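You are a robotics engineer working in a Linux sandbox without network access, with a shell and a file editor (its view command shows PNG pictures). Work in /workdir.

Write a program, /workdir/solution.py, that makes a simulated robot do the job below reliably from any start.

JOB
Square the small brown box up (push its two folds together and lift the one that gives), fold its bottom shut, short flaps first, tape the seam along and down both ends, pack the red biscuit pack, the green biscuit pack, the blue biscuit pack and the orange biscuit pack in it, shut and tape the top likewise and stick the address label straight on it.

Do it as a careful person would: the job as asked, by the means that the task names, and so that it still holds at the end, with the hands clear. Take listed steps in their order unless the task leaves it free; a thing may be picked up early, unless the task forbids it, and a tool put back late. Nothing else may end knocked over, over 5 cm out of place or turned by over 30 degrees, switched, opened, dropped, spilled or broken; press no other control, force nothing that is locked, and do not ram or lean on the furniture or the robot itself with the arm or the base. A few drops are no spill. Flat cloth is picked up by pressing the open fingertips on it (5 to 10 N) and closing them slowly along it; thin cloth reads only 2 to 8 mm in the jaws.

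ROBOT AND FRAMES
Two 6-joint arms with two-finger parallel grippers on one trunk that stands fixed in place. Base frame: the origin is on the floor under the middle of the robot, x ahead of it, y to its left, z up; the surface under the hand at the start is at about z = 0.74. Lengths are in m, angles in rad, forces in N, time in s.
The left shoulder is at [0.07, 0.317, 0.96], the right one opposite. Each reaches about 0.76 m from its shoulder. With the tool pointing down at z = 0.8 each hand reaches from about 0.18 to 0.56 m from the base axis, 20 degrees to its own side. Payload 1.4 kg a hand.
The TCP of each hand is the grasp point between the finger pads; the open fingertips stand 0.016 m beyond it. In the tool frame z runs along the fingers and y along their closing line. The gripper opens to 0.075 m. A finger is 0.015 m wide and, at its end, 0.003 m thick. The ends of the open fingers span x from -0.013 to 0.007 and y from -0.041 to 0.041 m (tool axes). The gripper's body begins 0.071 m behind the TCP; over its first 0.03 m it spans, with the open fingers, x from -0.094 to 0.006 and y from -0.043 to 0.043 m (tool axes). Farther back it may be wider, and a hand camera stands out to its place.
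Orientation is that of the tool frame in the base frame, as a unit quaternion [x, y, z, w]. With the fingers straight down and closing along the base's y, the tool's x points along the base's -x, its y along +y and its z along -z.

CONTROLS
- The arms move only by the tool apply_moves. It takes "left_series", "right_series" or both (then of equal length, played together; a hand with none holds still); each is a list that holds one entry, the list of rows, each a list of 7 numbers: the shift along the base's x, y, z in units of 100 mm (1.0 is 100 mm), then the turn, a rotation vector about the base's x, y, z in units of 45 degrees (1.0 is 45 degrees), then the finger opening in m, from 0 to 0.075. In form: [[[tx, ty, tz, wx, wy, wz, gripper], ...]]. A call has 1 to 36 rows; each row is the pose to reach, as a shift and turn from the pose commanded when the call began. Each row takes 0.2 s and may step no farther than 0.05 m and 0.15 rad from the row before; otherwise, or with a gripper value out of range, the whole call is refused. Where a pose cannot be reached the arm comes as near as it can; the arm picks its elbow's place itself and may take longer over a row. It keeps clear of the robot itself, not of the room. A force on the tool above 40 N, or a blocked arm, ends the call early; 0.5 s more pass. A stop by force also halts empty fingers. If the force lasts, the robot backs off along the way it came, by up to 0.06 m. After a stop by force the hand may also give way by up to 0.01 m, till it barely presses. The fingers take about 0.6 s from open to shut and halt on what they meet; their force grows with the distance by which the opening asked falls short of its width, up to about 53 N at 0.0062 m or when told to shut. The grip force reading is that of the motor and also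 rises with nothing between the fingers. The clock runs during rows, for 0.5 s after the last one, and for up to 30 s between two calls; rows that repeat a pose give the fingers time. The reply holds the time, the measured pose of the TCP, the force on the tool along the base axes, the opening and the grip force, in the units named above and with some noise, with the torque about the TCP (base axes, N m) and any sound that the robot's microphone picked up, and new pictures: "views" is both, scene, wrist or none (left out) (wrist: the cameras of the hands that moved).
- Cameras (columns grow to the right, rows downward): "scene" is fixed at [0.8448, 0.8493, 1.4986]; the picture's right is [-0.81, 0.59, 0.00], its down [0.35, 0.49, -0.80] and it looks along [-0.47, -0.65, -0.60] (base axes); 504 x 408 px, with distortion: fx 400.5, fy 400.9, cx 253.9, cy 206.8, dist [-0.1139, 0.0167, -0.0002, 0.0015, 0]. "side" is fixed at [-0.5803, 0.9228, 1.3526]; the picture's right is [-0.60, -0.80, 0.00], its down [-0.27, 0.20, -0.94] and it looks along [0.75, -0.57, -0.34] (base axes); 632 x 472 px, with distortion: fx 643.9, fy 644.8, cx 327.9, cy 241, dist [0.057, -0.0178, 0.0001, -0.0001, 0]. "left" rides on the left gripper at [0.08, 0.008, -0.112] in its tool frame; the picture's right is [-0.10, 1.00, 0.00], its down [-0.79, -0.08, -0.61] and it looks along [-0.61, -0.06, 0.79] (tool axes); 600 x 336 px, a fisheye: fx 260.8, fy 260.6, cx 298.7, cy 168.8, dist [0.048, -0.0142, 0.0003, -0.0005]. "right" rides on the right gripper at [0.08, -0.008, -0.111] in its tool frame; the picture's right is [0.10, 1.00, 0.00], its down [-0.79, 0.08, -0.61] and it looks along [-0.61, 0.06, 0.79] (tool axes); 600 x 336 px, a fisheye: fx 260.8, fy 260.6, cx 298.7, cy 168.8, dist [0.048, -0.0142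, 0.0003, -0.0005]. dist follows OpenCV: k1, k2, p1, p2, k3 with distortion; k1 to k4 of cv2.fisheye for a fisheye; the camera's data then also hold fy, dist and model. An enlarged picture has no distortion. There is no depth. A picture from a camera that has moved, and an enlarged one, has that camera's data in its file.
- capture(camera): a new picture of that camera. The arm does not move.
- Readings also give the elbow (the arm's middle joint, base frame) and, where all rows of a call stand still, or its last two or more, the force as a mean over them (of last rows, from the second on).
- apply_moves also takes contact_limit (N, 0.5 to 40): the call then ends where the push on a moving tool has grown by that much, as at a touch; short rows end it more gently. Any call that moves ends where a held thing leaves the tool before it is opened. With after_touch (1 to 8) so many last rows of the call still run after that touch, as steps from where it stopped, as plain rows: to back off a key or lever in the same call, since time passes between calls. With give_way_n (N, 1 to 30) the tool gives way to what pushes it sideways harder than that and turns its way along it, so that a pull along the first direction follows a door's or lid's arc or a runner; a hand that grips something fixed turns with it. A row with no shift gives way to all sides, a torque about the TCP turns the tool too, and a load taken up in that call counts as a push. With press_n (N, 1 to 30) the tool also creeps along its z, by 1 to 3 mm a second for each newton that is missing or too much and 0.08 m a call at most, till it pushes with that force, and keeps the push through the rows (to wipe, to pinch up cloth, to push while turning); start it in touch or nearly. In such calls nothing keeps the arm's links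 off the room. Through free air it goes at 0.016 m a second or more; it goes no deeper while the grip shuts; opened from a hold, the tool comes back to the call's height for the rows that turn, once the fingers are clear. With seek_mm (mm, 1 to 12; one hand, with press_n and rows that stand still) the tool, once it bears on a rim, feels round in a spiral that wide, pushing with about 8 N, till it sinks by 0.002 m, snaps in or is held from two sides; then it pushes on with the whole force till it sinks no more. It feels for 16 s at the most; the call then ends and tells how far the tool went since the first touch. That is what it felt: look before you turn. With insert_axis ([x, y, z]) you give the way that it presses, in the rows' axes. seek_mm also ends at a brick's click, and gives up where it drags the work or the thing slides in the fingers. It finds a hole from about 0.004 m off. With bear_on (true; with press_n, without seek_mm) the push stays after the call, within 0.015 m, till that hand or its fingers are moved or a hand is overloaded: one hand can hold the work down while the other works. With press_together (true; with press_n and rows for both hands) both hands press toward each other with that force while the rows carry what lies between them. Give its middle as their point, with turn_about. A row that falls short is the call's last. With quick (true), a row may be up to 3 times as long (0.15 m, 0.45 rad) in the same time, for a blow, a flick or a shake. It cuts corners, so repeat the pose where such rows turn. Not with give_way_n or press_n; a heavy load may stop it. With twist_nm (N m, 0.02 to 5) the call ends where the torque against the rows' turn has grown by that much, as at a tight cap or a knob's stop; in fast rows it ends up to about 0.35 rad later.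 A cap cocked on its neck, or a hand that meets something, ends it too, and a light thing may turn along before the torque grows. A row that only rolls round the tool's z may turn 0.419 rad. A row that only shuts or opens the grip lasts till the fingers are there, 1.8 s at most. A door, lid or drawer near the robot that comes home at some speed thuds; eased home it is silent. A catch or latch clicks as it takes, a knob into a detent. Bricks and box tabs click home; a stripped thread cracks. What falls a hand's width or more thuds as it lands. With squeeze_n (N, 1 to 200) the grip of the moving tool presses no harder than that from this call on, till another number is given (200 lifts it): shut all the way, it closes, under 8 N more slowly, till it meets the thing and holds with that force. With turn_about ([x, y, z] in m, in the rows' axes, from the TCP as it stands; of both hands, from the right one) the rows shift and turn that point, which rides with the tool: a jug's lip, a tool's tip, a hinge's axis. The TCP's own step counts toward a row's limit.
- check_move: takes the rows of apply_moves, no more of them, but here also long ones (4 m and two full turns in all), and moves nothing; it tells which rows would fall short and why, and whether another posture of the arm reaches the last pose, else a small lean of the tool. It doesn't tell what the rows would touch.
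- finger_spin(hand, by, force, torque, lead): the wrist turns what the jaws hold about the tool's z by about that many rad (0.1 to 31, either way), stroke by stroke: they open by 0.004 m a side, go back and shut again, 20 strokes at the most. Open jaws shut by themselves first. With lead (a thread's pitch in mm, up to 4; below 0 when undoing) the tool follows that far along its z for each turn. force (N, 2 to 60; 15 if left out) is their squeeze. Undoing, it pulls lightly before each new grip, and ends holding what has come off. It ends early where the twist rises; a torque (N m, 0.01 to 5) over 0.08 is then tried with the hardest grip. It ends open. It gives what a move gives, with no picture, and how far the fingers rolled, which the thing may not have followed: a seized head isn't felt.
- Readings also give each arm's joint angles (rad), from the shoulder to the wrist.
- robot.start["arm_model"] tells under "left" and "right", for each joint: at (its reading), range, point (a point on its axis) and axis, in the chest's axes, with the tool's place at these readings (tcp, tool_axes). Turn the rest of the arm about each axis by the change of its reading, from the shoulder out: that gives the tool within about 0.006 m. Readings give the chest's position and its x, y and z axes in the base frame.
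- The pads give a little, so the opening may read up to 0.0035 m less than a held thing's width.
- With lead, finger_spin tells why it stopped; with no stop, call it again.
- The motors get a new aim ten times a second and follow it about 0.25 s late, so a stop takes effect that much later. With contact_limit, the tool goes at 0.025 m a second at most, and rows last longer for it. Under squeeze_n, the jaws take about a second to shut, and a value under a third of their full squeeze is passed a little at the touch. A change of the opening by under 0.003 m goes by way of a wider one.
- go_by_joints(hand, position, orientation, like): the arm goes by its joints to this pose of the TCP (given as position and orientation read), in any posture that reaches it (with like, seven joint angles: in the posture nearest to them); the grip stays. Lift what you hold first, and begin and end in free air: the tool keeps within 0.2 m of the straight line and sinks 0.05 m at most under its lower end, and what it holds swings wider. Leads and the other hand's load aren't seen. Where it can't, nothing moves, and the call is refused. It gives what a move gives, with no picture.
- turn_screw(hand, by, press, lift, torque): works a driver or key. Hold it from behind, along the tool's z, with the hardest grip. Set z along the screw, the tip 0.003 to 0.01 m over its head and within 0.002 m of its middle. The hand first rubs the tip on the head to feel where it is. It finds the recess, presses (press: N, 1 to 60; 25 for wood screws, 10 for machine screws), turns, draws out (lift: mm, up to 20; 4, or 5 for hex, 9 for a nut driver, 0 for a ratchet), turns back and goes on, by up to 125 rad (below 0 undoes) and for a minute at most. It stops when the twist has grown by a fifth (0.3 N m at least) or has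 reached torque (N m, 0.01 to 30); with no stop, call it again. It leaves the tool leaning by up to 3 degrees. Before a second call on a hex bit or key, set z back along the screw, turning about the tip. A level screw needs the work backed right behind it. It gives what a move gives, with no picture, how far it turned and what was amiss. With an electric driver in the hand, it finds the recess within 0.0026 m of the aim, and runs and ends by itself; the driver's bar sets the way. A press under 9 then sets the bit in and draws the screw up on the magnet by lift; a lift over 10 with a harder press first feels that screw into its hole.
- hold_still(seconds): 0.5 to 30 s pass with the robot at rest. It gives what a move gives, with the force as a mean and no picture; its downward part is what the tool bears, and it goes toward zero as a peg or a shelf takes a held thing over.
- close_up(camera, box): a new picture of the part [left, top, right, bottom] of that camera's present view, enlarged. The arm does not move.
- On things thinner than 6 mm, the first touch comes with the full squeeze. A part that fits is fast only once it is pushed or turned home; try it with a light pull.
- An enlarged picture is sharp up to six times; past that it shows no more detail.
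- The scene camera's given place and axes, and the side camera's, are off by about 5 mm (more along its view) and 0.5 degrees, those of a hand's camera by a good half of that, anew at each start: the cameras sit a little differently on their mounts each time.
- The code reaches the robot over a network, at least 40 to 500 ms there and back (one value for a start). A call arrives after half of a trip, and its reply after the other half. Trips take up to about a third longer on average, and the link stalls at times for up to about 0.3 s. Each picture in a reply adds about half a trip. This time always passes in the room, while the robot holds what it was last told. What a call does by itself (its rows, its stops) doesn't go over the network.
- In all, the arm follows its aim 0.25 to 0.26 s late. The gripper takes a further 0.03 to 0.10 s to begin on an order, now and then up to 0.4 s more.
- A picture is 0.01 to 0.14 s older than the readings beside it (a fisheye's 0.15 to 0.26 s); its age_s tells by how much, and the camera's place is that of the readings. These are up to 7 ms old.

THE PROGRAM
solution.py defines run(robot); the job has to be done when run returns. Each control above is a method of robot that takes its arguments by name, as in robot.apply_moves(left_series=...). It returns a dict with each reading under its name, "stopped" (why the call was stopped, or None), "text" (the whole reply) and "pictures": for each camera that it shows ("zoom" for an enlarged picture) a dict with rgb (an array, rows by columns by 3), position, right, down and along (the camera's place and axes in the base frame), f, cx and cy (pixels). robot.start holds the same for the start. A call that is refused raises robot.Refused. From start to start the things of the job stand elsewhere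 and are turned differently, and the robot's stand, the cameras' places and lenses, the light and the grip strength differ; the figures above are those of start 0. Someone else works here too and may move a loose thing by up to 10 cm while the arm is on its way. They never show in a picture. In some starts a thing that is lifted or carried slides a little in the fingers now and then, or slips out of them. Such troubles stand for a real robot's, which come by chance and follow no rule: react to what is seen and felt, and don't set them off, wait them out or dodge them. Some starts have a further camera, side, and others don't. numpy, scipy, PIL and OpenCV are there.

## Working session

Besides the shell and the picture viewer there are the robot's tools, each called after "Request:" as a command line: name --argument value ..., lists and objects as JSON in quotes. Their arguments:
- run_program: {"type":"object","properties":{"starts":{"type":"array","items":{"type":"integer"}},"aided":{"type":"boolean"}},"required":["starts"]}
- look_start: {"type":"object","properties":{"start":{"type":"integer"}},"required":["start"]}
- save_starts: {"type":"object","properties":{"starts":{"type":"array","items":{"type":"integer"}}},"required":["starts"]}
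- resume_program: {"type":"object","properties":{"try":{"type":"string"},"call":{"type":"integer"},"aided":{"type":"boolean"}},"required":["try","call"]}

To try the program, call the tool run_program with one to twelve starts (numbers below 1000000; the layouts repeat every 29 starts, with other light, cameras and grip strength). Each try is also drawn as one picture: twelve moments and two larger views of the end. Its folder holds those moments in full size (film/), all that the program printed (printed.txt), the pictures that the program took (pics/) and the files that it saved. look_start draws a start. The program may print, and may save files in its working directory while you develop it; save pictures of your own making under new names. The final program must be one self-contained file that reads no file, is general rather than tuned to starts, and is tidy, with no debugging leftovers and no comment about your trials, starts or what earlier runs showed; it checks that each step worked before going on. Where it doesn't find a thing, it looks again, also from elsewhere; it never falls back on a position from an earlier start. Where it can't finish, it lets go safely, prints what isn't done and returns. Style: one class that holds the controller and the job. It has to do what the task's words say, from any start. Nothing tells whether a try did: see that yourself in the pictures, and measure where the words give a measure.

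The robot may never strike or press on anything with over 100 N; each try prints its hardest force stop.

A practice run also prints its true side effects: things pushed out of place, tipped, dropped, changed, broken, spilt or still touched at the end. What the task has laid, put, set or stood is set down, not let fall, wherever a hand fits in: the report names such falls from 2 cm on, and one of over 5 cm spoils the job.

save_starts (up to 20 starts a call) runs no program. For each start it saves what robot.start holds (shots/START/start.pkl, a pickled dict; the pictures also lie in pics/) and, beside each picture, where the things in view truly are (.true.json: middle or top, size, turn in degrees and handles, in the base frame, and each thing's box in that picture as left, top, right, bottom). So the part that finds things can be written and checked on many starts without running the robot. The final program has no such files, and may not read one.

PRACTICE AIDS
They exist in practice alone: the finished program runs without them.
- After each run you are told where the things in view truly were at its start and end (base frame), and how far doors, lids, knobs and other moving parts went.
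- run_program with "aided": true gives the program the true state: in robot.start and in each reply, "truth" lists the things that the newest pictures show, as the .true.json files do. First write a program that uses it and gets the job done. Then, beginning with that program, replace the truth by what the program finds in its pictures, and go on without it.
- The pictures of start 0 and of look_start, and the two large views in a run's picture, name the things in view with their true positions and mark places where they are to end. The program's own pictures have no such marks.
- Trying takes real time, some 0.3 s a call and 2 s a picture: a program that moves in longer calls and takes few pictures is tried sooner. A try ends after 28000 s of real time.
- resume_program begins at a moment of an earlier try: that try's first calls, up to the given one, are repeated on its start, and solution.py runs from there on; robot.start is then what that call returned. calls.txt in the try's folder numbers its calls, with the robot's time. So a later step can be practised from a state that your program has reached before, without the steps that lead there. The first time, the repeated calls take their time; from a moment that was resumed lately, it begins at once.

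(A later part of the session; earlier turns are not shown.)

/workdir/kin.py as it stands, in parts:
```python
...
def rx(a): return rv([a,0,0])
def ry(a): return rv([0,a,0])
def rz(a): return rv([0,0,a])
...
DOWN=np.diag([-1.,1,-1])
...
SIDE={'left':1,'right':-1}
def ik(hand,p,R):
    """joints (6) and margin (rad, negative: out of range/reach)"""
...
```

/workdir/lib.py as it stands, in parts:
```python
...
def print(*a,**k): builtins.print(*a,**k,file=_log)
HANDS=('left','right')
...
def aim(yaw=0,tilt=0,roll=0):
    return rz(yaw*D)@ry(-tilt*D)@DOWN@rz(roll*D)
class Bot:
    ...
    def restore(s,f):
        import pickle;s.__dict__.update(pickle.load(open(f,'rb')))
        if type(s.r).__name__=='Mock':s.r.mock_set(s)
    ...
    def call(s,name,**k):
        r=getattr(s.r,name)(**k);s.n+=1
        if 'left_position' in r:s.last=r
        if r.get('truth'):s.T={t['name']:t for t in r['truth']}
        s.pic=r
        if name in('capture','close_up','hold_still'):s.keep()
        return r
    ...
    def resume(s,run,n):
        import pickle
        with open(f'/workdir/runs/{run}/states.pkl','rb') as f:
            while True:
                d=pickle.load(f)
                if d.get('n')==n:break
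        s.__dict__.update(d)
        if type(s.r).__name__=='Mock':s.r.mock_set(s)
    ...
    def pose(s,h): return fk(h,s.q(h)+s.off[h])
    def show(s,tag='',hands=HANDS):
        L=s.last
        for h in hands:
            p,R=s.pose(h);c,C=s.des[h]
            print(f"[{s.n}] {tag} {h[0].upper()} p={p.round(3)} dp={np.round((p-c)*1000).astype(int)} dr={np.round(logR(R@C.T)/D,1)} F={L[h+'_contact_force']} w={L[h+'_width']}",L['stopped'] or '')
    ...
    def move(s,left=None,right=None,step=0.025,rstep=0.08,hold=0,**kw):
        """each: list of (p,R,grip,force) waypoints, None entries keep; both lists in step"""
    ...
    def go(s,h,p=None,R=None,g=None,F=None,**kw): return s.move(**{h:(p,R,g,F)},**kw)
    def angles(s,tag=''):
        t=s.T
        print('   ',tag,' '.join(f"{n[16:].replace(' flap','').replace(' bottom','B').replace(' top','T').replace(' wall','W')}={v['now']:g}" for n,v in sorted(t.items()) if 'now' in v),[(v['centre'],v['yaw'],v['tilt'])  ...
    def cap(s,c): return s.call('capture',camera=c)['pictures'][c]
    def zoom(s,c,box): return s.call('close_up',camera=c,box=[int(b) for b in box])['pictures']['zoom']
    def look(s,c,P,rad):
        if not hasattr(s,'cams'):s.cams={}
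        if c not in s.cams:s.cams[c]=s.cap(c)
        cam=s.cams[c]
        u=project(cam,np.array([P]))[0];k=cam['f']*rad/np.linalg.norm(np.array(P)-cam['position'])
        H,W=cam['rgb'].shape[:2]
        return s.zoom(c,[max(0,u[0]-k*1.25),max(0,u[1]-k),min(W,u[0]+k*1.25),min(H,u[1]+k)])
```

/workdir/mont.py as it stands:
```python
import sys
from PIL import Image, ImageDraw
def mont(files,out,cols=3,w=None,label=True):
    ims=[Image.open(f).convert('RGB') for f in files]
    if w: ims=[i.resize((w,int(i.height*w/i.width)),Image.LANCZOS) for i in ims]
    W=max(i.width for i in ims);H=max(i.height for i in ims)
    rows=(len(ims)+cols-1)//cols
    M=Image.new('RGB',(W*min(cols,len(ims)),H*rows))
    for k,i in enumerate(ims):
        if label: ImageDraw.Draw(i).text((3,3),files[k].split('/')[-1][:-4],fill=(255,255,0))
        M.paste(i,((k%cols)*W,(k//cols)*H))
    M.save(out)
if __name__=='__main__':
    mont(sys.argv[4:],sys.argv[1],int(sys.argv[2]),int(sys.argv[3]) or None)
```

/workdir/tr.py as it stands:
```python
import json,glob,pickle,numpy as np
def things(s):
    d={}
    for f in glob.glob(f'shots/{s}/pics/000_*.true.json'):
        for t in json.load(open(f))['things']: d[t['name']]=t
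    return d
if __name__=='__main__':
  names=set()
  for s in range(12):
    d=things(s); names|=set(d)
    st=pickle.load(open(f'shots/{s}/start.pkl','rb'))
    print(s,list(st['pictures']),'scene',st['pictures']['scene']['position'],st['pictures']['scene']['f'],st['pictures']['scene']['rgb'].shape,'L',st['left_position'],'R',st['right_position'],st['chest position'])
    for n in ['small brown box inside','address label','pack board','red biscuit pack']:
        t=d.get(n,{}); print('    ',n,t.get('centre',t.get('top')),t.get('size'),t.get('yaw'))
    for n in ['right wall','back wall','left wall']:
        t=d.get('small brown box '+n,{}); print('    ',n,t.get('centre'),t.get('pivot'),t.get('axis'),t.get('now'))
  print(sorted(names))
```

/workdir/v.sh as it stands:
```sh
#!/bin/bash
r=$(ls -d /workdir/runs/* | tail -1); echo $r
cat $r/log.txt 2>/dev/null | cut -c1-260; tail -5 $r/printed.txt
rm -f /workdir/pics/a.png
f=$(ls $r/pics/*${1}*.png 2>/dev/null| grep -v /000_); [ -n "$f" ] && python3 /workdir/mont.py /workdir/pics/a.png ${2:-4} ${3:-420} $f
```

View /workdir/pics/a.png

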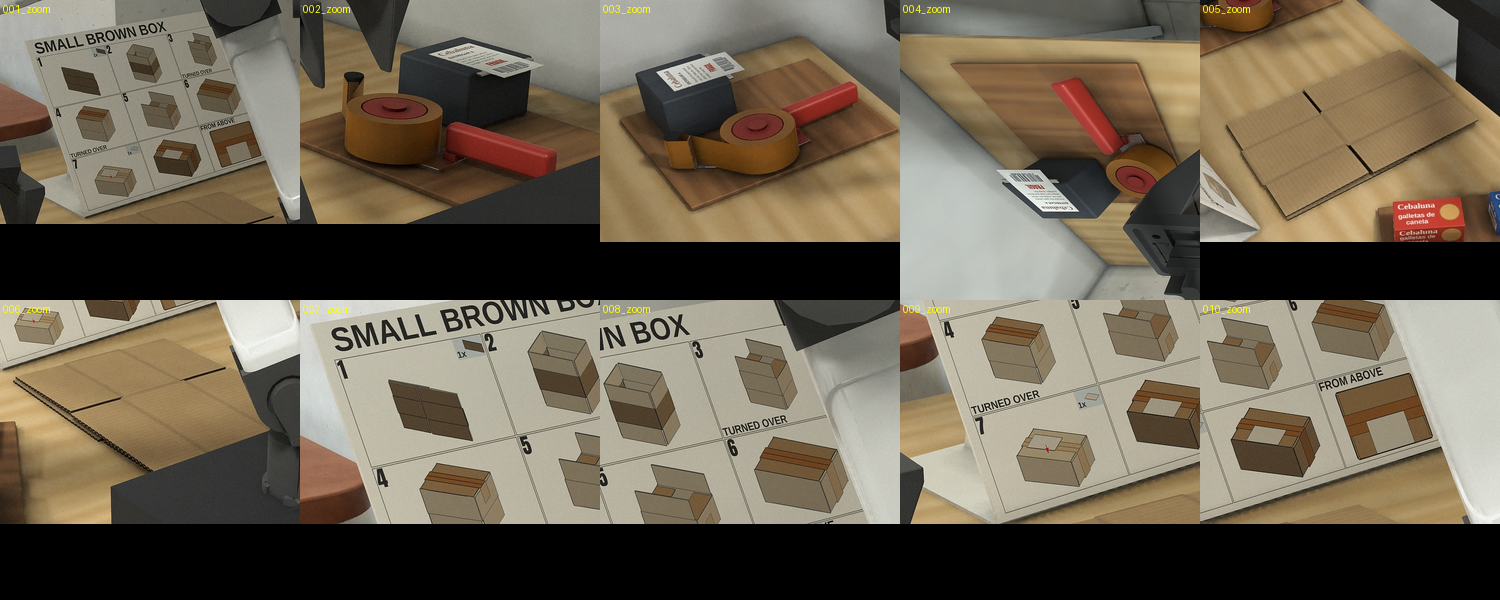

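```bash
cd /workdir && python3 mont.py pics/a.png 3 600 runs/002_start0/pics/{002,003,009,010}_zoom.png runs/003_start8/pics/008_zoom.png runs/004_start8/pics/001_zoom.png
```

```text
(no output)
```

View /workdir/pics/a.png

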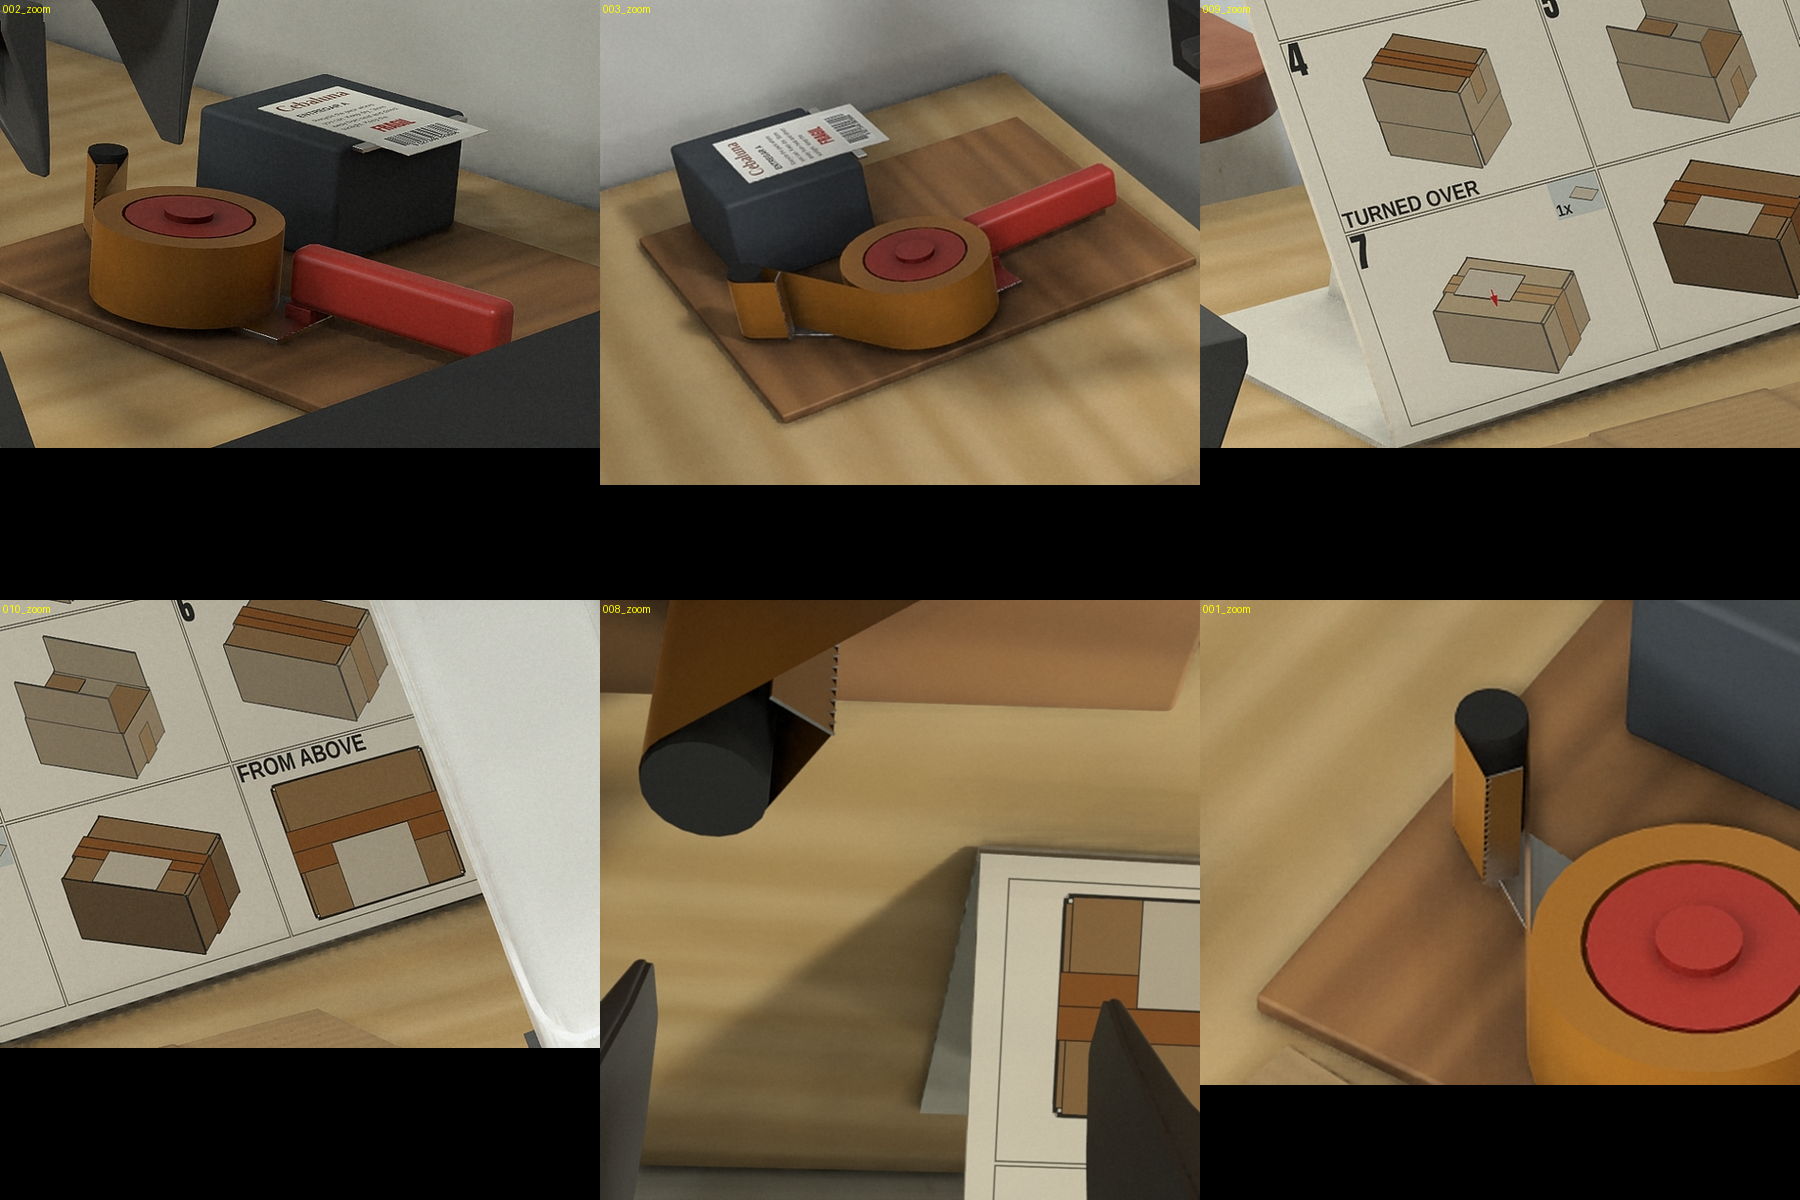

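```bash
cd /workdir
python3 - <<'E'
import json,glob,numpy as np
from tr import things
for s in range(12):
    t=things(s)
    t={x['name']:x for x in t} if isinstance(t,list) else t
    g=t.get('red tape gun');print(s,{k:v for k,v in g.items() if k not in('name','box')} if g else None)
from kin import *
def gunR(yaw,gam):  # columns u,v,w ; gam: angle below forward horizontal
    return rz(yaw*D)@ry(gam*D)@rx(np.pi/2)
for beta in (10,25,35):
  G=ry(-beta*D)@DOWN
  for yaw in (0,20):
    for cx,cy in ((0.42,0),(0.42,-0.08),(0.47,-0.04),(0.47,0.04)):
      out=[]
      for top in (0.84,0.915):
        m=[]
        for s,dz,gam in ((0.125,-0.04,100),(0.11,0.012,95),(0,0.012,90),(-0.11,0.012,70),(-0.125,-0.04,40),(-0.125,-0.04,25)):
            R=gunR(yaw,gam);c=np.array([cx,cy,top+dz])+rz(yaw*D)@[s,0,0]
            m.append(round(ik('right',c-0.2*R[:,0],R@G)[1]/D))
        out.append(m)
      print(beta,yaw,cx,cy,out)
E
```

```text
0 None
1 None
2 {'centre': [0.524, -0.225, 0.777], 'size': [0.307, 0.125, 0.058], 'yaw': -3.0, 'tilt': 0, 'foot_top_z': [0.748, 0.806], 'handles': [[0.43, -0.238, 0.777]]}
3 None
4 {'centre': [0.492, -0.177, 0.777], 'size': [0.307, 0.125, 0.058], 'yaw': 4.0, 'tilt': 0, 'foot_top_z': [0.748, 0.806], 'handles': [[0.399, -0.2, 0.777]]}
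5 None
6 {'centre': [0.482, -0.224, 0.777], 'size': [0.307, 0.125, 0.058], 'yaw': 7.0, 'tilt': 0, 'foot_top_z': [0.748, 0.806], 'handles': [[0.392, -0.253, 0.777]]}
7 {'centre': [0.445, -0.217, 0.777], 'size': [0.307, 0.125, 0.058], 'yaw': 7.0, 'tilt': 0, 'foot_top_z': [0.748, 0.806], 'handles': [[0.354, -0.246, 0.777]]}
8 {'centre': [0.475, -0.271, 0.777], 'size': [0.307, 0.125, 0.058], 'yaw': 6.0, 'tilt': 0, 'foot_top_z': [0.748, 0.806], 'handles': [[0.384, -0.297, 0.777]]}
9 {'centre': [0.498, -0.371, 0.777], 'size': [0.307, 0.125, 0.058], 'yaw': 7.0, 'tilt': 0, 'foot_top_z': [0.748, 0.806], 'handles': [[0.408, -0.4, 0.777]]}
10 None
11 None
10 0 0.42 0 [[-34, -32, -36, -30, -36, -64], [-34, -32, -36, -30, -8, -20]]
10 0 0.42 -0.08 [[-2, -3, -10, -15, -91, -156], [-2, -3, -10, -15, -8, -19]]
10 0 0.47 -0.04 [[-18, -18, -23, -22, -26, -62], [-18, -18, -23, -22, -4, -16]]
10 0 0.47 0.04 [[-39, -37, -39, -30, -12, -35], [-39, -37, -39, -30, -7, -5]]
10 20 0.42 0 [[-52, -38, 8, 7, 5, -1], [-61, -51, -6, 7, 5, 1]]
10 20 0.42 -0.08 [[-57, -46, -30, -13, 10, 18], [-65, -56, -47, -30, -10, 0]]
10 20 0.47 -0.04 [[-86, -72, -42, -4, 10, 10], [-93, -84, -49, -20, -1, 2]]
10 20 0.47 0.04 [[-79, -64, 8, 9, 10, -10], [-88, -76, -9, 9, 10, 8]]
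25 0 0.42 0 [[-5, -5, -13, -19, -8, -59], [-13, -6, -13, -19, -8, -8]]
25 0 0.42 -0.08 [[-5, 8, 10, 0, -16, -128], [-19, -11, 10, 0, -1, -36]]
25 0 0.47 -0.04 [[-29, -16, 0, -7, -7, -73], [-43, -33, 0, -7, 0, -11]]
25 0 0.47 0.04 [[-28, -15, -17, -20, -6, -28], [-41, -32, -17, -20, -6, 3]]
25 20 0.42 0 [[-58, -44, 10, 22, -1, -45], [-70, -61, -11, 22, 12, -6]]
25 20 0.42 -0.08 [[-55, -42, -11, 7, 22, 19], [-67, -59, -32, -10, 1, 6]]
25 20 0.47 -0.04 [[-85, -71, -27, 21, 14, 8], [-96, -86, -34, 4, 14, 8]]
25 20 0.47 0.04 [[-89, -74, -8, 24, 9, -15], [-100, -89, -19, 24, 18, 1]]
35 0 0.42 0 [[-14, -2, -6, -17, -12, -37], [-30, -23, -6, -17, -12, -4]]
35 0 0.42 -0.08 [[-15, -9, 12, 1, -11, -114], [-31, -23, 12, 1, -5, -19]]
35 0 0.47 -0.04 [[-41, -28, 5, -4, -7, -76], [-56, -47, 5, -4, -2, -9]]
35 0 0.47 0.04 [[-44, -31, -9, -16, -7, -16], [-58, -50, -9, -16, -7, 3]]
35 20 0.42 0 [[-64, -50, 6, 29, -4, -124], [-77, -68, -24, 26, 12, -6]]
35 20 0.42 -0.08 [[-58, -45, -7, 14, 16, 12], [-71, -63, -34, -3, 6, 6]]
35 20 0.47 -0.04 [[-88, -74, -23, 27, 13, -1], [-101, -91, -30, 10, 21, 9]]
35 20 0.47 0.04 [[-96, -81, -11, 23, 6, -23], [-108, -98, -28, 23, 17, -2]]
```

```bash
cd /workdir && cat > solution.py <<'E'
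import sys,os
sys.path.insert(0,'/workdir')
from lib import *
def run(robot):
    b=Bot(robot,1);b.resume('017_start1',184);b.cams={}
    def st():
        b.cap('scene');return np.array(b.T['small brown box back wall']['centre']),180-b.T['small brown box back wall']['now']
    x=0.394
    b.go('left',b.des['left'][0]+[0,0.02,0.02],F=[0,0,0],step=0.01);st();b.angles('left off')
    b.move(left=[([x,0.22,0.93],),([x,0.14,0.95],aim(0,0))]);c,th=st();b.angles()
    p=c+[0,0.06,0.002+0.016+0.005]
    b.move(left=[(p+[0,0,0.02],),(p,),(p,None,None,[0,0,-4])],step=0.015);b.show('press',['left'])
    b.move(right=[(b.des['right'][0]+[0,-0.06,0.02],None,None,[0,0,0]),([0.35,-0.25,0.95],aim(0,10))]);c,th=st();b.angles('right off')
    for T in (115,130,145,160):
        o=p-0.15*np.array([0,-np.cos(th*D),np.sin(th*D)])
        arc=lambda a:o+0.15*np.array([0,-np.cos(a*D),np.sin(a*D)])
        b.move(left=[(arc(a),None,None,[0,1,-3]) for a in np.linspace(th,T,8)],step=0.015);st();b.angles(f'over {T}');b.show('',['left']);b.look('scene',[x,0.1,0.8],0.22)
        back=T-55
        b.move(left=[(arc(a),None,None,[0,0,-2]) for a in np.linspace(T,back,8)],step=0.015);st();b.angles('back')
        b.go('left',arc(back)+[0,0,0.05],F=[0,0,0],step=0.01);st();b.angles('rest');b.call('hold_still',seconds=10);c,th=st();b.angles('rest10');b.look('scene',[x,0.1,0.8],0.22)
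        if T==145 and th>84 or T==160:break
        p=c+[0,0.06,0.002+0.016+0.005]
        b.move(left=[(p+[0,0,0.02],),(p,),(p,None,None,[0,0,-3])],step=0.015)
E
python3 mock.py 1
```

```text
mock ok, time 87
```

Request:
resume_program --try "017_start1" --call 184 --aided true

```text
start 1: the program crashed; ended at 289 s after 43 calls; force stops 0; side effects: none; picture: runs/018_start1/film.png
truly, at the start (base frame, m): small brown box middle [0.444, 0.055, 0.742], turned -90.0 degrees; red biscuit pack middle [0.437, 0.325, 0.767], turned 93.0 degrees; small brown box inside top [0.402, 0.055, 0.818], turned -90.0 degrees; green biscuit pack middle [0.532, 0.337, 0.767], turned 96.0 degrees; blue biscuit pack middle [0.418, 0.467, 0.767], turned 99.0 degrees; orange biscuit pack middle [0.513, 0.48, 0.767], turned 102.0 degrees; address label middle [0.5, -0.485, 0.823], turned -90.0 degrees; small brown box back bottom flap middle [0.358, -0.095, 0.751], turned to 0.0 degrees (shut 90.0, open 0.0); small brown box right bottom flap middle [0.362, -0.13, 0.744], turned to -0.0 degrees (shut 90.0, open 0.0); small brown box front bottom flap middle [0.358, 0.055, 0.742], turned to 0.0 degrees (shut 90.0, open 0.0); small brown box left bottom flap middle [0.362, 0.09, 0.748], turned to 0.0 degrees (shut 90.0, open 0.0); small brown box back wall middle [0.445, -0.095, 0.751], turned to 178.0 degrees (shut 90.0, open 0.0); small brown box left wall middle [0.444, 0.09, 0.748], turned to 2.0 degrees (shut 90.0, open 0.0); small brown box back top flap middle [0.531, -0.095, 0.751], turned to 0.0 degrees (shut 90.0, open 0.0); small brown box front top flap middle [0.531, 0.055, 0.742], turned to 0.0 degrees (shut 90.0, open 0.0); small brown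 box left top flap middle [0.527, 0.09, 0.748], turned to 0.0 degrees (shut 90.0, open 0.0)
truly, at the end (base frame, m): small brown box middle [0.406, 0.265, 0.774], turned -103.0 degrees; red biscuit pack middle [0.446, 0.359, 0.767], turned 87.0 degrees; small brown box inside top [0.36, 0.253, 0.847], turned -103.0 degrees; green biscuit pack middle [0.532, 0.338, 0.767], turned 96.0 degrees; blue biscuit pack middle [0.418, 0.467, 0.767], turned 99.0 degrees; orange biscuit pack middle [0.513, 0.48, 0.767], turned 102.0 degrees; address label middle [0.5, -0.485, 0.823], turned -90.0 degrees; pack board middle [0.475, 0.402, 0.744], turned 8.0 degrees; small brown box left bottom flap middle [0.333, 0.316, 0.831], turned to 0.1 degrees (shut 90.0, open 0.0); small brown box left wall middle [0.413, 0.298, 0.831], turned to 33.7 degrees (shut 90.0, open 0.0); small brown box front bottom flap middle [0.322, 0.284, 0.774], turned to 0.2 degrees (shut 90.0, open 0.0); small brown box left top flap middle [0.494, 0.28, 0.831], turned to -0.8 degrees (shut 90.0, open 0.0); small brown box front top flap middle [0.49, 0.246, 0.774], turned to 1.2 degrees (shut 90.0, open 0.0); red tape gun middle [0.452, -0.318, 0.777], turned 2.0 degrees; tape board middle [0.455, -0.405, 0.744], turned -90.0 degrees; small brown box back bottom flap middle [0.29, 0.143, 0.821], turned to 0.0 degrees (shut 90.0, open 0.0)
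truly, parts that move: small brown box back bottom flap turns from 90 (shut) to 0 (open) degrees: 0 at the start, 0 to 0 on the way, 0 at the end; small brown box right bottom flap turns from 90 (shut) to 0 (open) degrees: -0 at the start, -0 to 1.2 on the way, 1.2 at the end; small brown box front bottom flap turns from 90 (shut) to 0 (open) degrees: 0 at the start, -0.5 to 0.2 on the way, 0.2 at the end; small brown box left bottom flap turns from 90 (shut) to 0 (open) degrees: 0 at the start, 0 to 0.1 on the way, 0.1 at the end; small brown box back wall turns from 90 (shut) to 0 (open) degrees: 178 at the start, 52.6 to 178 on the way, 149 at the end; small brown box left wall turns from 90 (shut) to 0 (open) degrees: 2 at the start, 2 to 127.4 on the way, 33.7 at the end; small brown box back top flap turns from 90 (shut) to 0 (open) degrees: 0 at the start, 0 to 1.4 on the way, 1.1 at the end; small brown box front top flap turns from 90 (shut) to 0 (open) degrees: 0 at the start, 0 to 1.2 on the way, 1.2 at the end
Traceback (most recent call last):
  File "solution.py", line 17, in run
    b.move(left=[(arc(a),None,None,[0,1,-3]) for a in np.linspace(th,T,8)],step=0.015);st();b.angles(f'over {T}');b.show('',['left']);b.look('scene',[x,0.1,0.8],0.22)
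                                                                                       ~~^^
  File "solution.py", line 7, in st
    b.cap('scene');return np.array(b.T['small brown box back wall']['centre']),180-b.T['small brown box back wall']['now']
                                   ~~~^^^^^^^^^^^^^^^^^^^^^^^^^^^^^
KeyError: 'small brown box back wall'
```

```bash
cd /workdir && ./v.sh zoom 4 420
```

```text
/workdir/runs/018_start1
    left off backT=0 backW=103.7 frontT=0.4 leftB=0 leftT=-0 leftW=76.3 rightB=-0 rightT=0.1 rightW=76.3 [([0.396, 0.092, 0.753], -90.0, 4)]
     backT=0 backW=64 frontT=0.4 leftB=0 leftT=1.5 leftW=116 rightB=-0 rightT=0.1 rightW=116 [([0.397, 0.077, 0.847], -86.0, 54)]
  !! margin left -0.424 [ 33.  54.  14. 111.  90.  33.]
[189] press L p=[0.422 0.054 0.986] dp=[ 35 -10 -19] dr=[-1.2 -6.9  0.5] F=[9.5, -2.8, 3.7] w=0.0 
    right off backB=0 backT=1.4 backW=84.3 frontB=-0.5 frontT=0.4 leftB=0.1 leftT=-0.9 leftW=95.7 [([0.396, 0.069, 0.853], 91.0, 96)]
  !! margin left -0.203 [33. 44. 38. 96. 91. 33.]
    over 115 backB=0 backT=1.4 backW=115.2 frontB=-0.5 frontT=0.4 leftB=0.1 leftT=-0.9 leftW=64.8 [([0.395, 0.127, 0.842], -89.0, 65)]
[193]  L p=[0.39  0.121 0.979] dp=[  3   8 -13] dr=[ 2.9  0.1 -0.3] F=[9.2, -4.5, 2.7] w=0.0 
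  !! margin left -0.379 [ 35.  57.  14. 108.  90.  35.]
    back backB=0 backT=1.4 backW=115.5 frontT=0.4 leftB=0.1 leftT=-0.9 leftW=64.5 rightT=0.7 rightW=64.5 [([0.395, 0.127, 0.842], -89.0, 65)]
  !! margin left -0.533 [ 42.  54.  14. 109.  90.  42.]
    rest backB=0 backT=1.4 backW=115.5 frontT=0.4 leftB=0.1 leftT=-0.9 leftW=64.5 rightW=64.5 [([0.395, 0.127, 0.842], -89.0, 65)]
    rest10 backB=0 backT=1.4 backW=115.5 frontT=0.4 leftB=0.1 leftT=-0.9 leftW=64.5 rightW=64.5 [([0.395, 0.127, 0.842], -89.0, 65)]
  !! margin left -0.434 [ 41.  58.  14. 105.  90.  39.]
    over 130 backB=0 backT=1.1 backW=155.4 frontB=-0.4 frontT=0.4 leftW=24.6 rightB=1.2 rightT=0.3 rightW=24.6 [([0.398, 0.3, 0.79], -93.0, 25)]
[205]  L p=[0.394 0.2   0.838] dp=[-3  5 -8] dr=[ 1.6  0.4 -0.3] F=[7.2, -3.5, -0.6] w=0.0 
    back backB=0 backT=1.1 backW=145 frontT=0.4 leftW=35 rightB=1.2 rightT=0.3 rightW=35 [([0.398, 0.3, 0.791], -94.0, 27)]
    rest backB=0 backT=1.1 backW=145 leftT=-0.8 leftW=35 rightB=1.2 rightT=0.3 rightW=35 [([0.398, 0.3, 0.791], -94.0, 27)]
    rest10 backB=0 backT=1.1 backW=145 leftT=-0.8 leftW=35 rightB=1.2 rightT=0.3 rightW=35 [([0.398, 0.3, 0.791], -94.0, 27)]
    over 145 backW=145.3 frontB=0.1 frontT=0.7 leftB=0.1 leftT=-0.8 leftW=34.7 [([0.404, 0.322, 0.794], -101.0, 28)]
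[216]  L p=[0.386 0.463 0.83 ] dp=[-3  7 -9] dr=[ 1.6  0.7 -0.1] F=[-1.8, -1.3, 0.6] w=0.0 
    back backB=0 backW=140.7 frontB=0.1 frontT=0.7 leftB=0.1 leftT=-0.8 leftW=39.3 [([0.404, 0.24, 0.812], -100.0, 39)]
    rest backB=0 backW=138.6 frontB=0.2 frontT=1.2 leftB=0.1 leftT=-0.8 leftW=41.4 [([0.406, 0.261, 0.773], -101.0, 17)]
    rest10 backB=0 backW=138.6 frontB=0.2 frontT=1.2 leftB=0.1 leftT=-0.8 leftW=41.4 [([0.406, 0.261, 0.773], -101.0, 17)]
                                                                                       ~~^^
  File "solution.py", line 7, in st
    b.cap('scene');return np.array(b.T['small brown box back wall']['centre']),180-b.T['small brown box back wall']['now']
                                   ~~~^^^^^^^^^^^^^^^^^^^^^^^^^^^^^
KeyError: 'small brown box back wall'
```

View /workdir/pics/a.png

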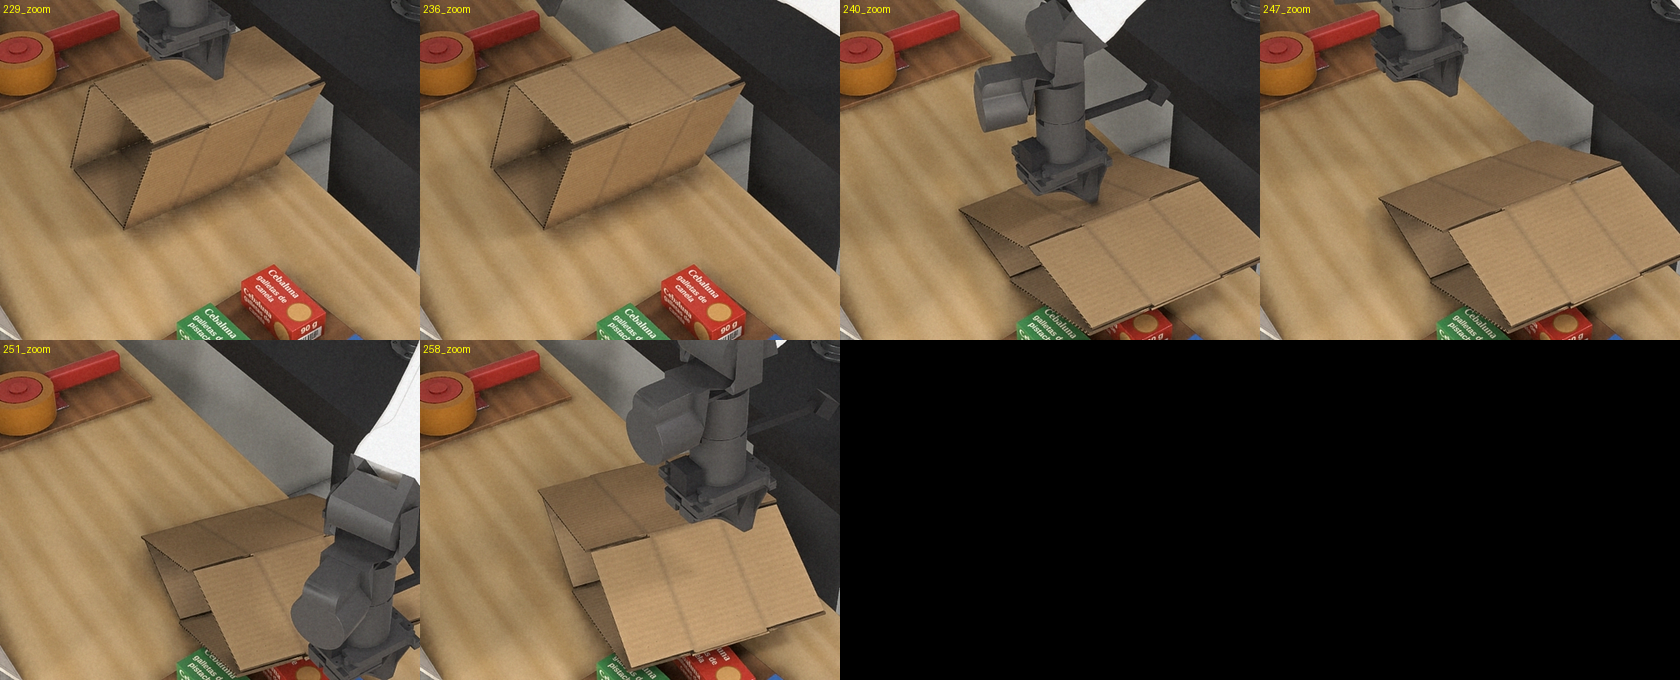

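```bash
cd /workdir
cat > solution.py <<'E'
import sys,os
sys.path.insert(0,'/workdir')
from lib import *
def run(robot):
    b=Bot(robot,1);b.restore('/workdir/runs/011_start1/state_9.pkl')
    def wall():
        b.cap('scene');return b.T['small brown box left wall']['now'],b.T['small brown box left wall']['centre'][2]
    RL=rx(-25*D)@aim(0,0);RR=rx(25*D)@aim(0,0)
    for h in (0.0078,0.0065,0.009,0.005,0.0105,0.0078):
        w=h/np.sin(25*D)-0.003
        b.move(left=(b.des['left'][0]+[0,0.012,0.03],None,None,[0,0,0]),right=(b.des['right'][0]+[0,-0.012,0.03],None,w,[0,0,0]))
        b.cap('scene');c=b.T['small brown box left wall']['centre'];y0=c[1]+0.075;x=c[0]
        tl=0.014*RL[:,2];tr=0.0145*RR[:,2]+(w/2+0.0015)*RR[:,1]
        pl=np.array([x,y0+0.016,0.74])-tl;pr=np.array([x,y0-0.37-0.012,0.74+h])-tr
        b.move(left=[(pl+[0,0,0.03],RL),(pl-[0,0,0.004],)],right=[(pr+[0,0,0.03],RR),(pr-[0,0,0.01],)],step=0.01)
        pl[2]=b.pose('left')[0][2];pr=b.pose('right')[0];print('down',pl,pr,b.last['right_width'])
        b.move(left=(pl-[0,0.027,0],RL,None,[0,0,-1]),right=(pr,RR,None,[0,0,-2]),step=0.006)
        F=10;b.move(left=(None,None,None,[0,-F,-4]),right=(None,None,None,[0,F,-1]),hold=1);b.show('sq');b.zoom('right',[250,100,350,180])
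        b.go('right',b.des['right'][0]+[0,0,0.025],F=[0,F,0],step=0.006);out=[(F,wall())]
        for F in (14,18,22,26):
            if out[-1][1][0]>4 or b.pose('right')[0][1]>pr[1]+0.025:break
            ok=b.move(left=(None,None,None,[0,-F,-4]),right=(None,None,None,[0,F,0]),hold=1);out.append((F,wall()))
            if not ok:break
        print('h',h,out,b.last['left_contact_force'],b.last['right_contact_force'])
        b.move(left=(None,None,None,[0,-6,-4]),right=(None,None,None,[0,6,0]))
        b.go('right',b.des['right'][0]-[0,0,0.025],step=0.006)
        b.move(left=(None,None,None,[0,0,0]),right=(None,None,None,[0,0,0]))
E
python3 mock.py 1
```

```text
mock ok, time 65
```

Request:
resume_program --try "011_start1" --call 9 --aided true

```text
start 1: the program ran to its end; ended at 101 s after 80 calls; force stops 0; side effects: order carton is still touched; picture: runs/019_start1/film.png
truly, at the start (base frame, m): small brown box middle [0.444, 0.055, 0.742], turned -90.0 degrees; red biscuit pack middle [0.437, 0.325, 0.767], turned 93.0 degrees; small brown box inside top [0.402, 0.055, 0.818], turned -90.0 degrees; green biscuit pack middle [0.532, 0.337, 0.767], turned 96.0 degrees; blue biscuit pack middle [0.418, 0.467, 0.767], turned 99.0 degrees; orange biscuit pack middle [0.513, 0.48, 0.767], turned 102.0 degrees; address label middle [0.5, -0.485, 0.823], turned -90.0 degrees; small brown box back bottom flap middle [0.358, -0.095, 0.751], turned to 0.0 degrees (shut 90.0, open 0.0); small brown box right bottom flap middle [0.362, -0.13, 0.744], turned to -0.0 degrees (shut 90.0, open 0.0); small brown box front bottom flap middle [0.358, 0.055, 0.742], turned to 0.0 degrees (shut 90.0, open 0.0); small brown box left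 bottom flap middle [0.362, 0.09, 0.748], turned to 0.0 degrees (shut 90.0, open 0.0); small brown box back wall middle [0.445, -0.095, 0.751], turned to 178.0 degrees (shut 90.0, open 0.0); small brown box left wall middle [0.444, 0.09, 0.748], turned to 2.0 degrees (shut 90.0, open 0.0); small brown box back top flap middle [0.531, -0.095, 0.751], turned to 0.0 degrees (shut 90.0, open 0.0); small brown box front top flap middle [0.531, 0.055, 0.742], turned to 0.0 degrees (shut 90.0, open 0.0); small brown box left top flap middle [0.527, 0.09, 0.748], turned to 0.0 degrees (shut 90.0, open 0.0)
truly, at the end (base frame, m): small brown box middle [0.43, 0.005, 0.742], turned -91.0 degrees; red biscuit pack middle [0.437, 0.325, 0.767], turned 93.0 degrees; small brown box inside top [0.388, 0.006, 0.818], turned -91.0 degrees; green biscuit pack middle [0.532, 0.337, 0.767], turned 96.0 degrees; blue biscuit pack middle [0.418, 0.467, 0.767], turned 99.0 degrees; orange biscuit pack middle [0.513, 0.48, 0.767], turned 102.0 degrees; address label middle [0.5, -0.485, 0.823], turned -90.0 degrees; small brown box right wall middle [0.428, -0.18, 0.744], turned to 2.0 degrees (shut 90.0, open 0.0); small brown box left wall middle [0.431, 0.04, 0.748], turned to 2.0 degrees (shut 90.0, open 0.0); red tape gun middle [0.45, -0.347, 0.777], turned -7.0 degrees; small brown box back wall middle [0.428, -0.145, 0.751], turned to 178.0 degrees (shut 90.0, open 0.0); small brown box left top flap middle [0.513, 0.039, 0.748], turned to 0.0 degrees (shut 90.0, open 0.0); small brown box left bottom flap middle [0.348, 0.041, 0.748], turned to 0.0 degrees (shut 90.0, open 0.0); small brown box right bottom flap middle [0.345, -0.179, 0.744], turned to 0.0 degrees (shut 90.0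, open 0.0); small brown box back top flap middle [0.515, -0.146, 0.751], turned to 0.0 degrees (shut 90.0, open 0.0); small brown box front top flap middle [0.517, 0.004, 0.742], turned to 0.4 degrees (shut 90.0, open 0.0)
truly, parts that move: small brown box back bottom flap turns from 90 (shut) to 0 (open) degrees: 0 at the start, 0 to 0 on the way, 0 at the end; small brown box right bottom flap turns from 90 (shut) to 0 (open) degrees: -0 at the start, -0 to -0 on the way, 0 at the end; small brown box front bottom flap turns from 90 (shut) to 0 (open) degrees: 0 at the start, 0 to 0 on the way, 0 at the end; small brown box left bottom flap turns from 90 (shut) to 0 (open) degrees: 0 at the start, 0 to 0 on the way, 0 at the end; small brown box back wall turns from 90 (shut) to 0 (open) degrees: 178 at the start, 169.2 to 178 on the way, 178 at the end; small brown box left wall turns from 90 (shut) to 0 (open) degrees: 2 at the start, 2 to 10.8 on the way, 2 at the end; small brown box back top flap turns from 90 (shut) to 0 (open) degrees: 0 at the start, 0 to 0 on the way, 0 at the end; small brown box front top flap turns from 90 (shut) to 0 (open) degrees: 0 at the start, 0 to 0.4 on the way, 0.4 at the end
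```

```bash
cd /workdir && ./v.sh zoom 6 300
```

```text
/workdir/runs/019_start1
down [0.424  0.2089 0.7554] [ 0.4216 -0.2042  0.7521] 0.0155
[14] sq L p=[0.424 0.19  0.757] dp=[0 8 1] dr=[ 1.1 -0.   0.8] F=[-1.1, 14.1, 3.5] w=0.0 
[14] sq R p=[ 0.422 -0.201  0.754] dp=[0 3 2] dr=[ 1.2 -0.1 -0.6] F=[4.0, -9.3, 0.0] w=0.0146 
h 0.0078 [(10, (2.0, 0.756)), (14, (2.0, 0.757)), (18, (9.8, 0.763))] [-0.1, 16.2, 2.0] [2.7, -13.6, -4.1]
down [0.423  0.1989 0.7552] [ 0.422  -0.2153  0.7518] 0.0124
[29] sq L p=[0.433 0.173 0.758] dp=[10  1  2] dr=[ 1.2 -2.4  0.3] F=[-6.8, 9.9, 1.5] w=0.0 
[29] sq R p=[ 0.413 -0.206  0.755] dp=[-9  9  3] dr=[ 1.6  2.  -0. ] F=[1.4, -8.6, -1.0] w=0.0133 
h 0.0065 [(10, (2.0, 0.757)), (14, (2.0, 0.757)), (18, (5.9, 0.76))] [-3.0, 16.1, 0.6] [1.5, -14.8, -2.9]
down [0.427  0.1889 0.7551] [ 0.4337 -0.2257  0.7553] 0.0183
[44] sq L p=[0.434 0.159 0.758] dp=[ 7 -3  3] dr=[ 0.5 -1.8  0.2] F=[-5.9, 9.9, 1.7] w=0.0 
[44] sq R p=[ 0.432 -0.218  0.759] dp=[-1  8  3] dr=[ 1.6  0.7 -0.1] F=[-6.5, -8.5, 3.4] w=0.0192 
h 0.009 [(10, (2.0, 0.752)), (14, (2.0, 0.753)), (18, (10.5, 0.759))] [-1.6, 16.4, 1.9] [0.2, -15.3, -1.3]
down [0.431  0.1779 0.7554] [ 0.434  -0.234   0.7546] 0.0093
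[59] sq L p=[0.438 0.153 0.759] dp=[7 3 4] dr=[ 0.7 -1.5  0.4] F=[-1.9, 11.0, 1.9] w=0.0 
[59] sq R p=[ 0.435 -0.229  0.762] dp=[1 5 7] dr=[ 1.1 -0.1 -0.4] F=[-1.8, -8.9, -0.9] w=0.0102 
h 0.005 [(10, (2.0, 0.752)), (14, (10.3, 0.759))] [-2.2, 13.8, 1.4] [4.2, -13.0, -2.4]
down [0.431  0.1679 0.7553] [ 0.4365 -0.2471  0.7616] 0.0214
[72] sq L p=[0.437 0.123 0.761] dp=[  6 -18   6] dr=[-2.  -2.2 -0.6] F=[-3.9, 4.8, 0.9] w=0.0 
[72] sq R p=[ 0.433 -0.207  0.781] dp=[-3 40 19] dr=[8.2 1.3 0.2] F=[-4.1, -0.2, 0.0] w=0.0217 
h 0.0105 [(10, (2.0, 0.75))] [-2.9, 5.5, 1.1] [-0.3, 0.2, -3.4]
down [0.431  0.1379 0.7549] [ 0.4293 -0.2674  0.7758] 0.0149
[83] sq L p=[0.435 0.119 0.756] dp=[4 8 2] dr=[ 1.9 -0.4  0.7] F=[-7.7, 14.2, 7.3] w=0.0 
[83] sq R p=[ 0.416 -0.229  0.786] dp=[-13  39  10] dr=[ 7.7  3.3 -0.1] F=[4.6, -0.8, -1.3] w=0.0155 
h 0.0078 [(10, (2.0, 0.748))] [-7.2, 14.6, 7.5] [-1.0, -1.1, -3.8]
```

View /workdir/pics/a.png

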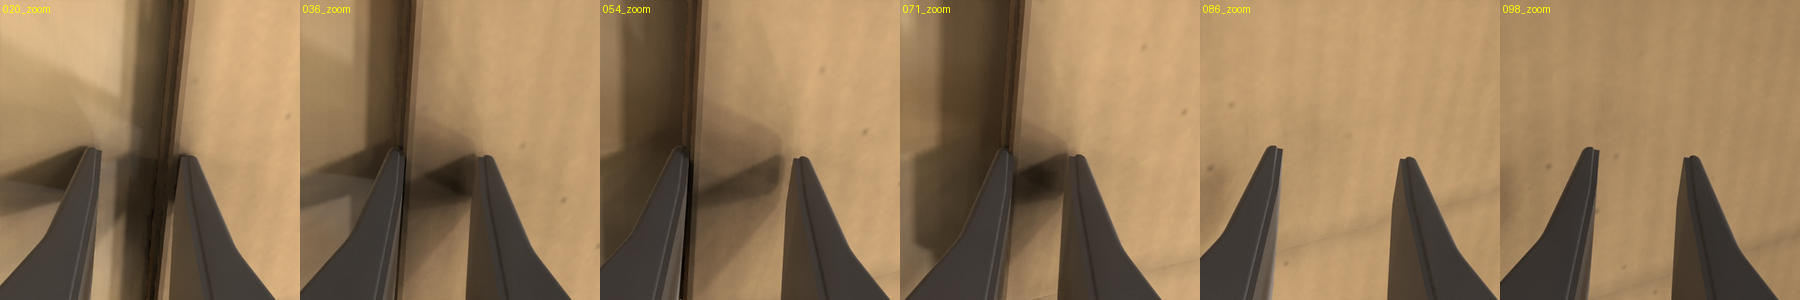

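```bash
cd /workdir
cat > job.py <<'E'
from lib import *
N='small brown box'
UP=np.array([0,0,1.]);Z3=np.zeros(3)
def kabsch(A,B):
    a,b=A.mean(0),B.mean(0);U,S,V=np.linalg.svd((B-b).T@(A-a));R=U@np.diag([1,1,np.linalg.det(U@V)])@V
    return R,b-R@a
def tipped(R,tip,y=0,z=0.015): return np.asarray(tip)-y*R[:,1]-z*R[:,2]
class Job(Bot):
    def box(s,tag=None):
        """truth: centre, axes, wall angle"""
        s.cap('scene');T=s.T
        th=[(180-v['now'] if 'back' in n else v['now']) for n,v in T.items() if n.endswith(' wall')]
        th=(th[0] if th else getattr(s,'th',90));s.th=th;t=th*D
        e=np.array([np.cos(t),np.sin(t),0]);n=np.array([np.sin(t),-np.cos(t),0]);X=np.array([1.,0,0]);Y=np.array([0,1.,0])
        W={'front':-.075*e-.00175*Y,'back':.075*e+.00175*Y,'right':.11*X+.00175*n,'left':-.11*X-.00175*n}
        A=[];B=[]
        for w,c in W.items():
            k=N if w=='front' else f'{N} {w} wall'
            if k in T:A.append(c);B.append(T[k]['centre'])
            for f,sg in(('bottom',1),('top',-1)):
                k=f'{N} {w} {f} flap'
                if k in T:A.append(c+sg*UP*(.048 if w in('front','back') else .0445));B.append(T[k]['pivot'])
        R,c=kabsch(np.array(A),np.array(B));s.B=(c,R)
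        if tag:
            fl=' '.join(f"{n[16].upper()}{n.split()[4][0]}={v['now']:.0f}" for n,v in sorted(T.items()) if n.endswith('flap'))
            print(f"[{s.n}] {tag}: c={c.round(3)} X={R[:,0].round(2)} Z={R[:,2].round(2)} th={th} {fl}")
        return c,R,th
    def square(s,over=140):
        c,B,th=s.box('flat');X=B[:,0]*[1,1,0];X/=np.linalg.norm(X);Q=rz(np.arctan2(X[1],X[0])+np.pi/2)
        c=c*[1,1,0]+.74*UP;L=c-.185*X;Rf=c+.185*X
        RL=Q@rx(-25*D)@DOWN;RR=Q@rx(15*D)@DOWN;w=0.009
        pl=tipped(RL,L-.014*X);pr=tipped(RR,Rf-.004*X+.0125*UP,w/2+.0015)
        s.move(left=[(pl+.04*UP,RL,0),(pl-.004*UP,)],right=[(pr+.04*UP,RR,w),(pr-.006*UP,)],step=0.012);s.show('down')
        pl[2]=s.pose('left')[0][2];pr[2]=s.pose('right')[0][2]
        s.move(left=(pl,None,None,-4*UP),right=(pr+.016*-X,None,None,-2*UP),step=0.006)
        s.move(left=(None,None,None,10*X-4*UP),right=(None,None,None,-10*X-2*UP),hold=1);s.show('sq')
        pl=s.pose('left')[0];pr=s.pose('right')[0];o=pr-.15*X-.005*UP
        arc=lambda a:o+.15*(np.cos(a*D)*X+np.sin(a*D)*UP)
        s.move(left=(pl,None,None,14*X-4*UP),right=(arc(11),None,None,-14*X),step=0.006);s.box('14')
        for F in (18,22,26):
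            if s.th>5:break
            s.move(left=(None,None,None,F*X-4*UP),right=(None,None,None,-F*X),hold=1);s.box(str(F))
        P=[(20,9,0),(30,5,0),(45,3,.5),(60,2,1.5),(75,1,3),(88,1,3)]
        s.move(left=[(None,None,None,F*X-4*UP) for a,F,d in P],right=[(arc(a),None,None,-F*X-d*UP) for a,F,d in P],step=0.01);s.box('up');s.show();s.look('scene',c+.08*UP,.2)
        s.move(left=[(pl-.02*X+.02*UP,None,None,Z3),(pl-.12*X+.10*UP,),(pl-.16*X+.17*UP,)],step=0.015);s.box('left off')
        s.move(right=[(arc(a),Q@rx((15+(a-88)/3)*D)@DOWN,None,-X-3*UP) for a in np.linspace(88,over,8)],step=0.012);s.box('over');s.show();s.look('scene',c+.08*UP,.2)
        s.move(right=[(arc(a),Q@rx((15+(a-88)/3)*D)@DOWN,None,-2*UP) for a in np.linspace(over,88,8)],step=0.012);s.box('back')
        s.move(right=[(arc(88)+.02*UP+.01*X,None,None,Z3),(arc(88)+.04*UP+.08*X,)],step=0.012);s.box('rest');s.look('scene',c+.08*UP,.2)
    def stand(s,F=2.5,t=50):
        c,B,th=s.box('lying');X=B[:,0];Q=rz(np.arctan2(X[1],X[0])+np.pi/2)
        g=c+.035*B[:,2];R={'left':Q@rx(-t*D)@DOWN,'right':Q@rx(t*D)@DOWN}
        def W(g,gap,F):return {h:(tipped(R[h],g-SIDE[h]*(.1135+gap)*X),R[h],0,SIDE[h]*F*X) for h in HANDS}
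        s.move(**W(g+.08*UP,.04,0));s.move(**W(g,.02,0));s.move(**W(g,0,F),step=0.006);s.box('held');s.show()
        for k in (0.04,0.08,0.12):
            s.move(**W(g+k*UP,0,F),step=0.008);s.box(f'lift {k}');s.show();s.look('scene',c+.08*UP,.2)
E
cat > solution.py <<'E'
import sys,os
sys.path.insert(0,'/workdir')
from job import *
def run(robot):
    b=Job(robot,1);b.restore('/workdir/runs/011_start1/state_9.pkl')
    b.move(left=(b.des['left'][0]+[0,0.005,0.04],None,None,[0,0,0]),right=(b.des['right'][0]+[0,-0.005,0.04],None,None,[0,0,0]))
    b.square()
    if b.th>70:b.stand()
E
python3 mock.py 1
```

```text
mock ok, time 30
```

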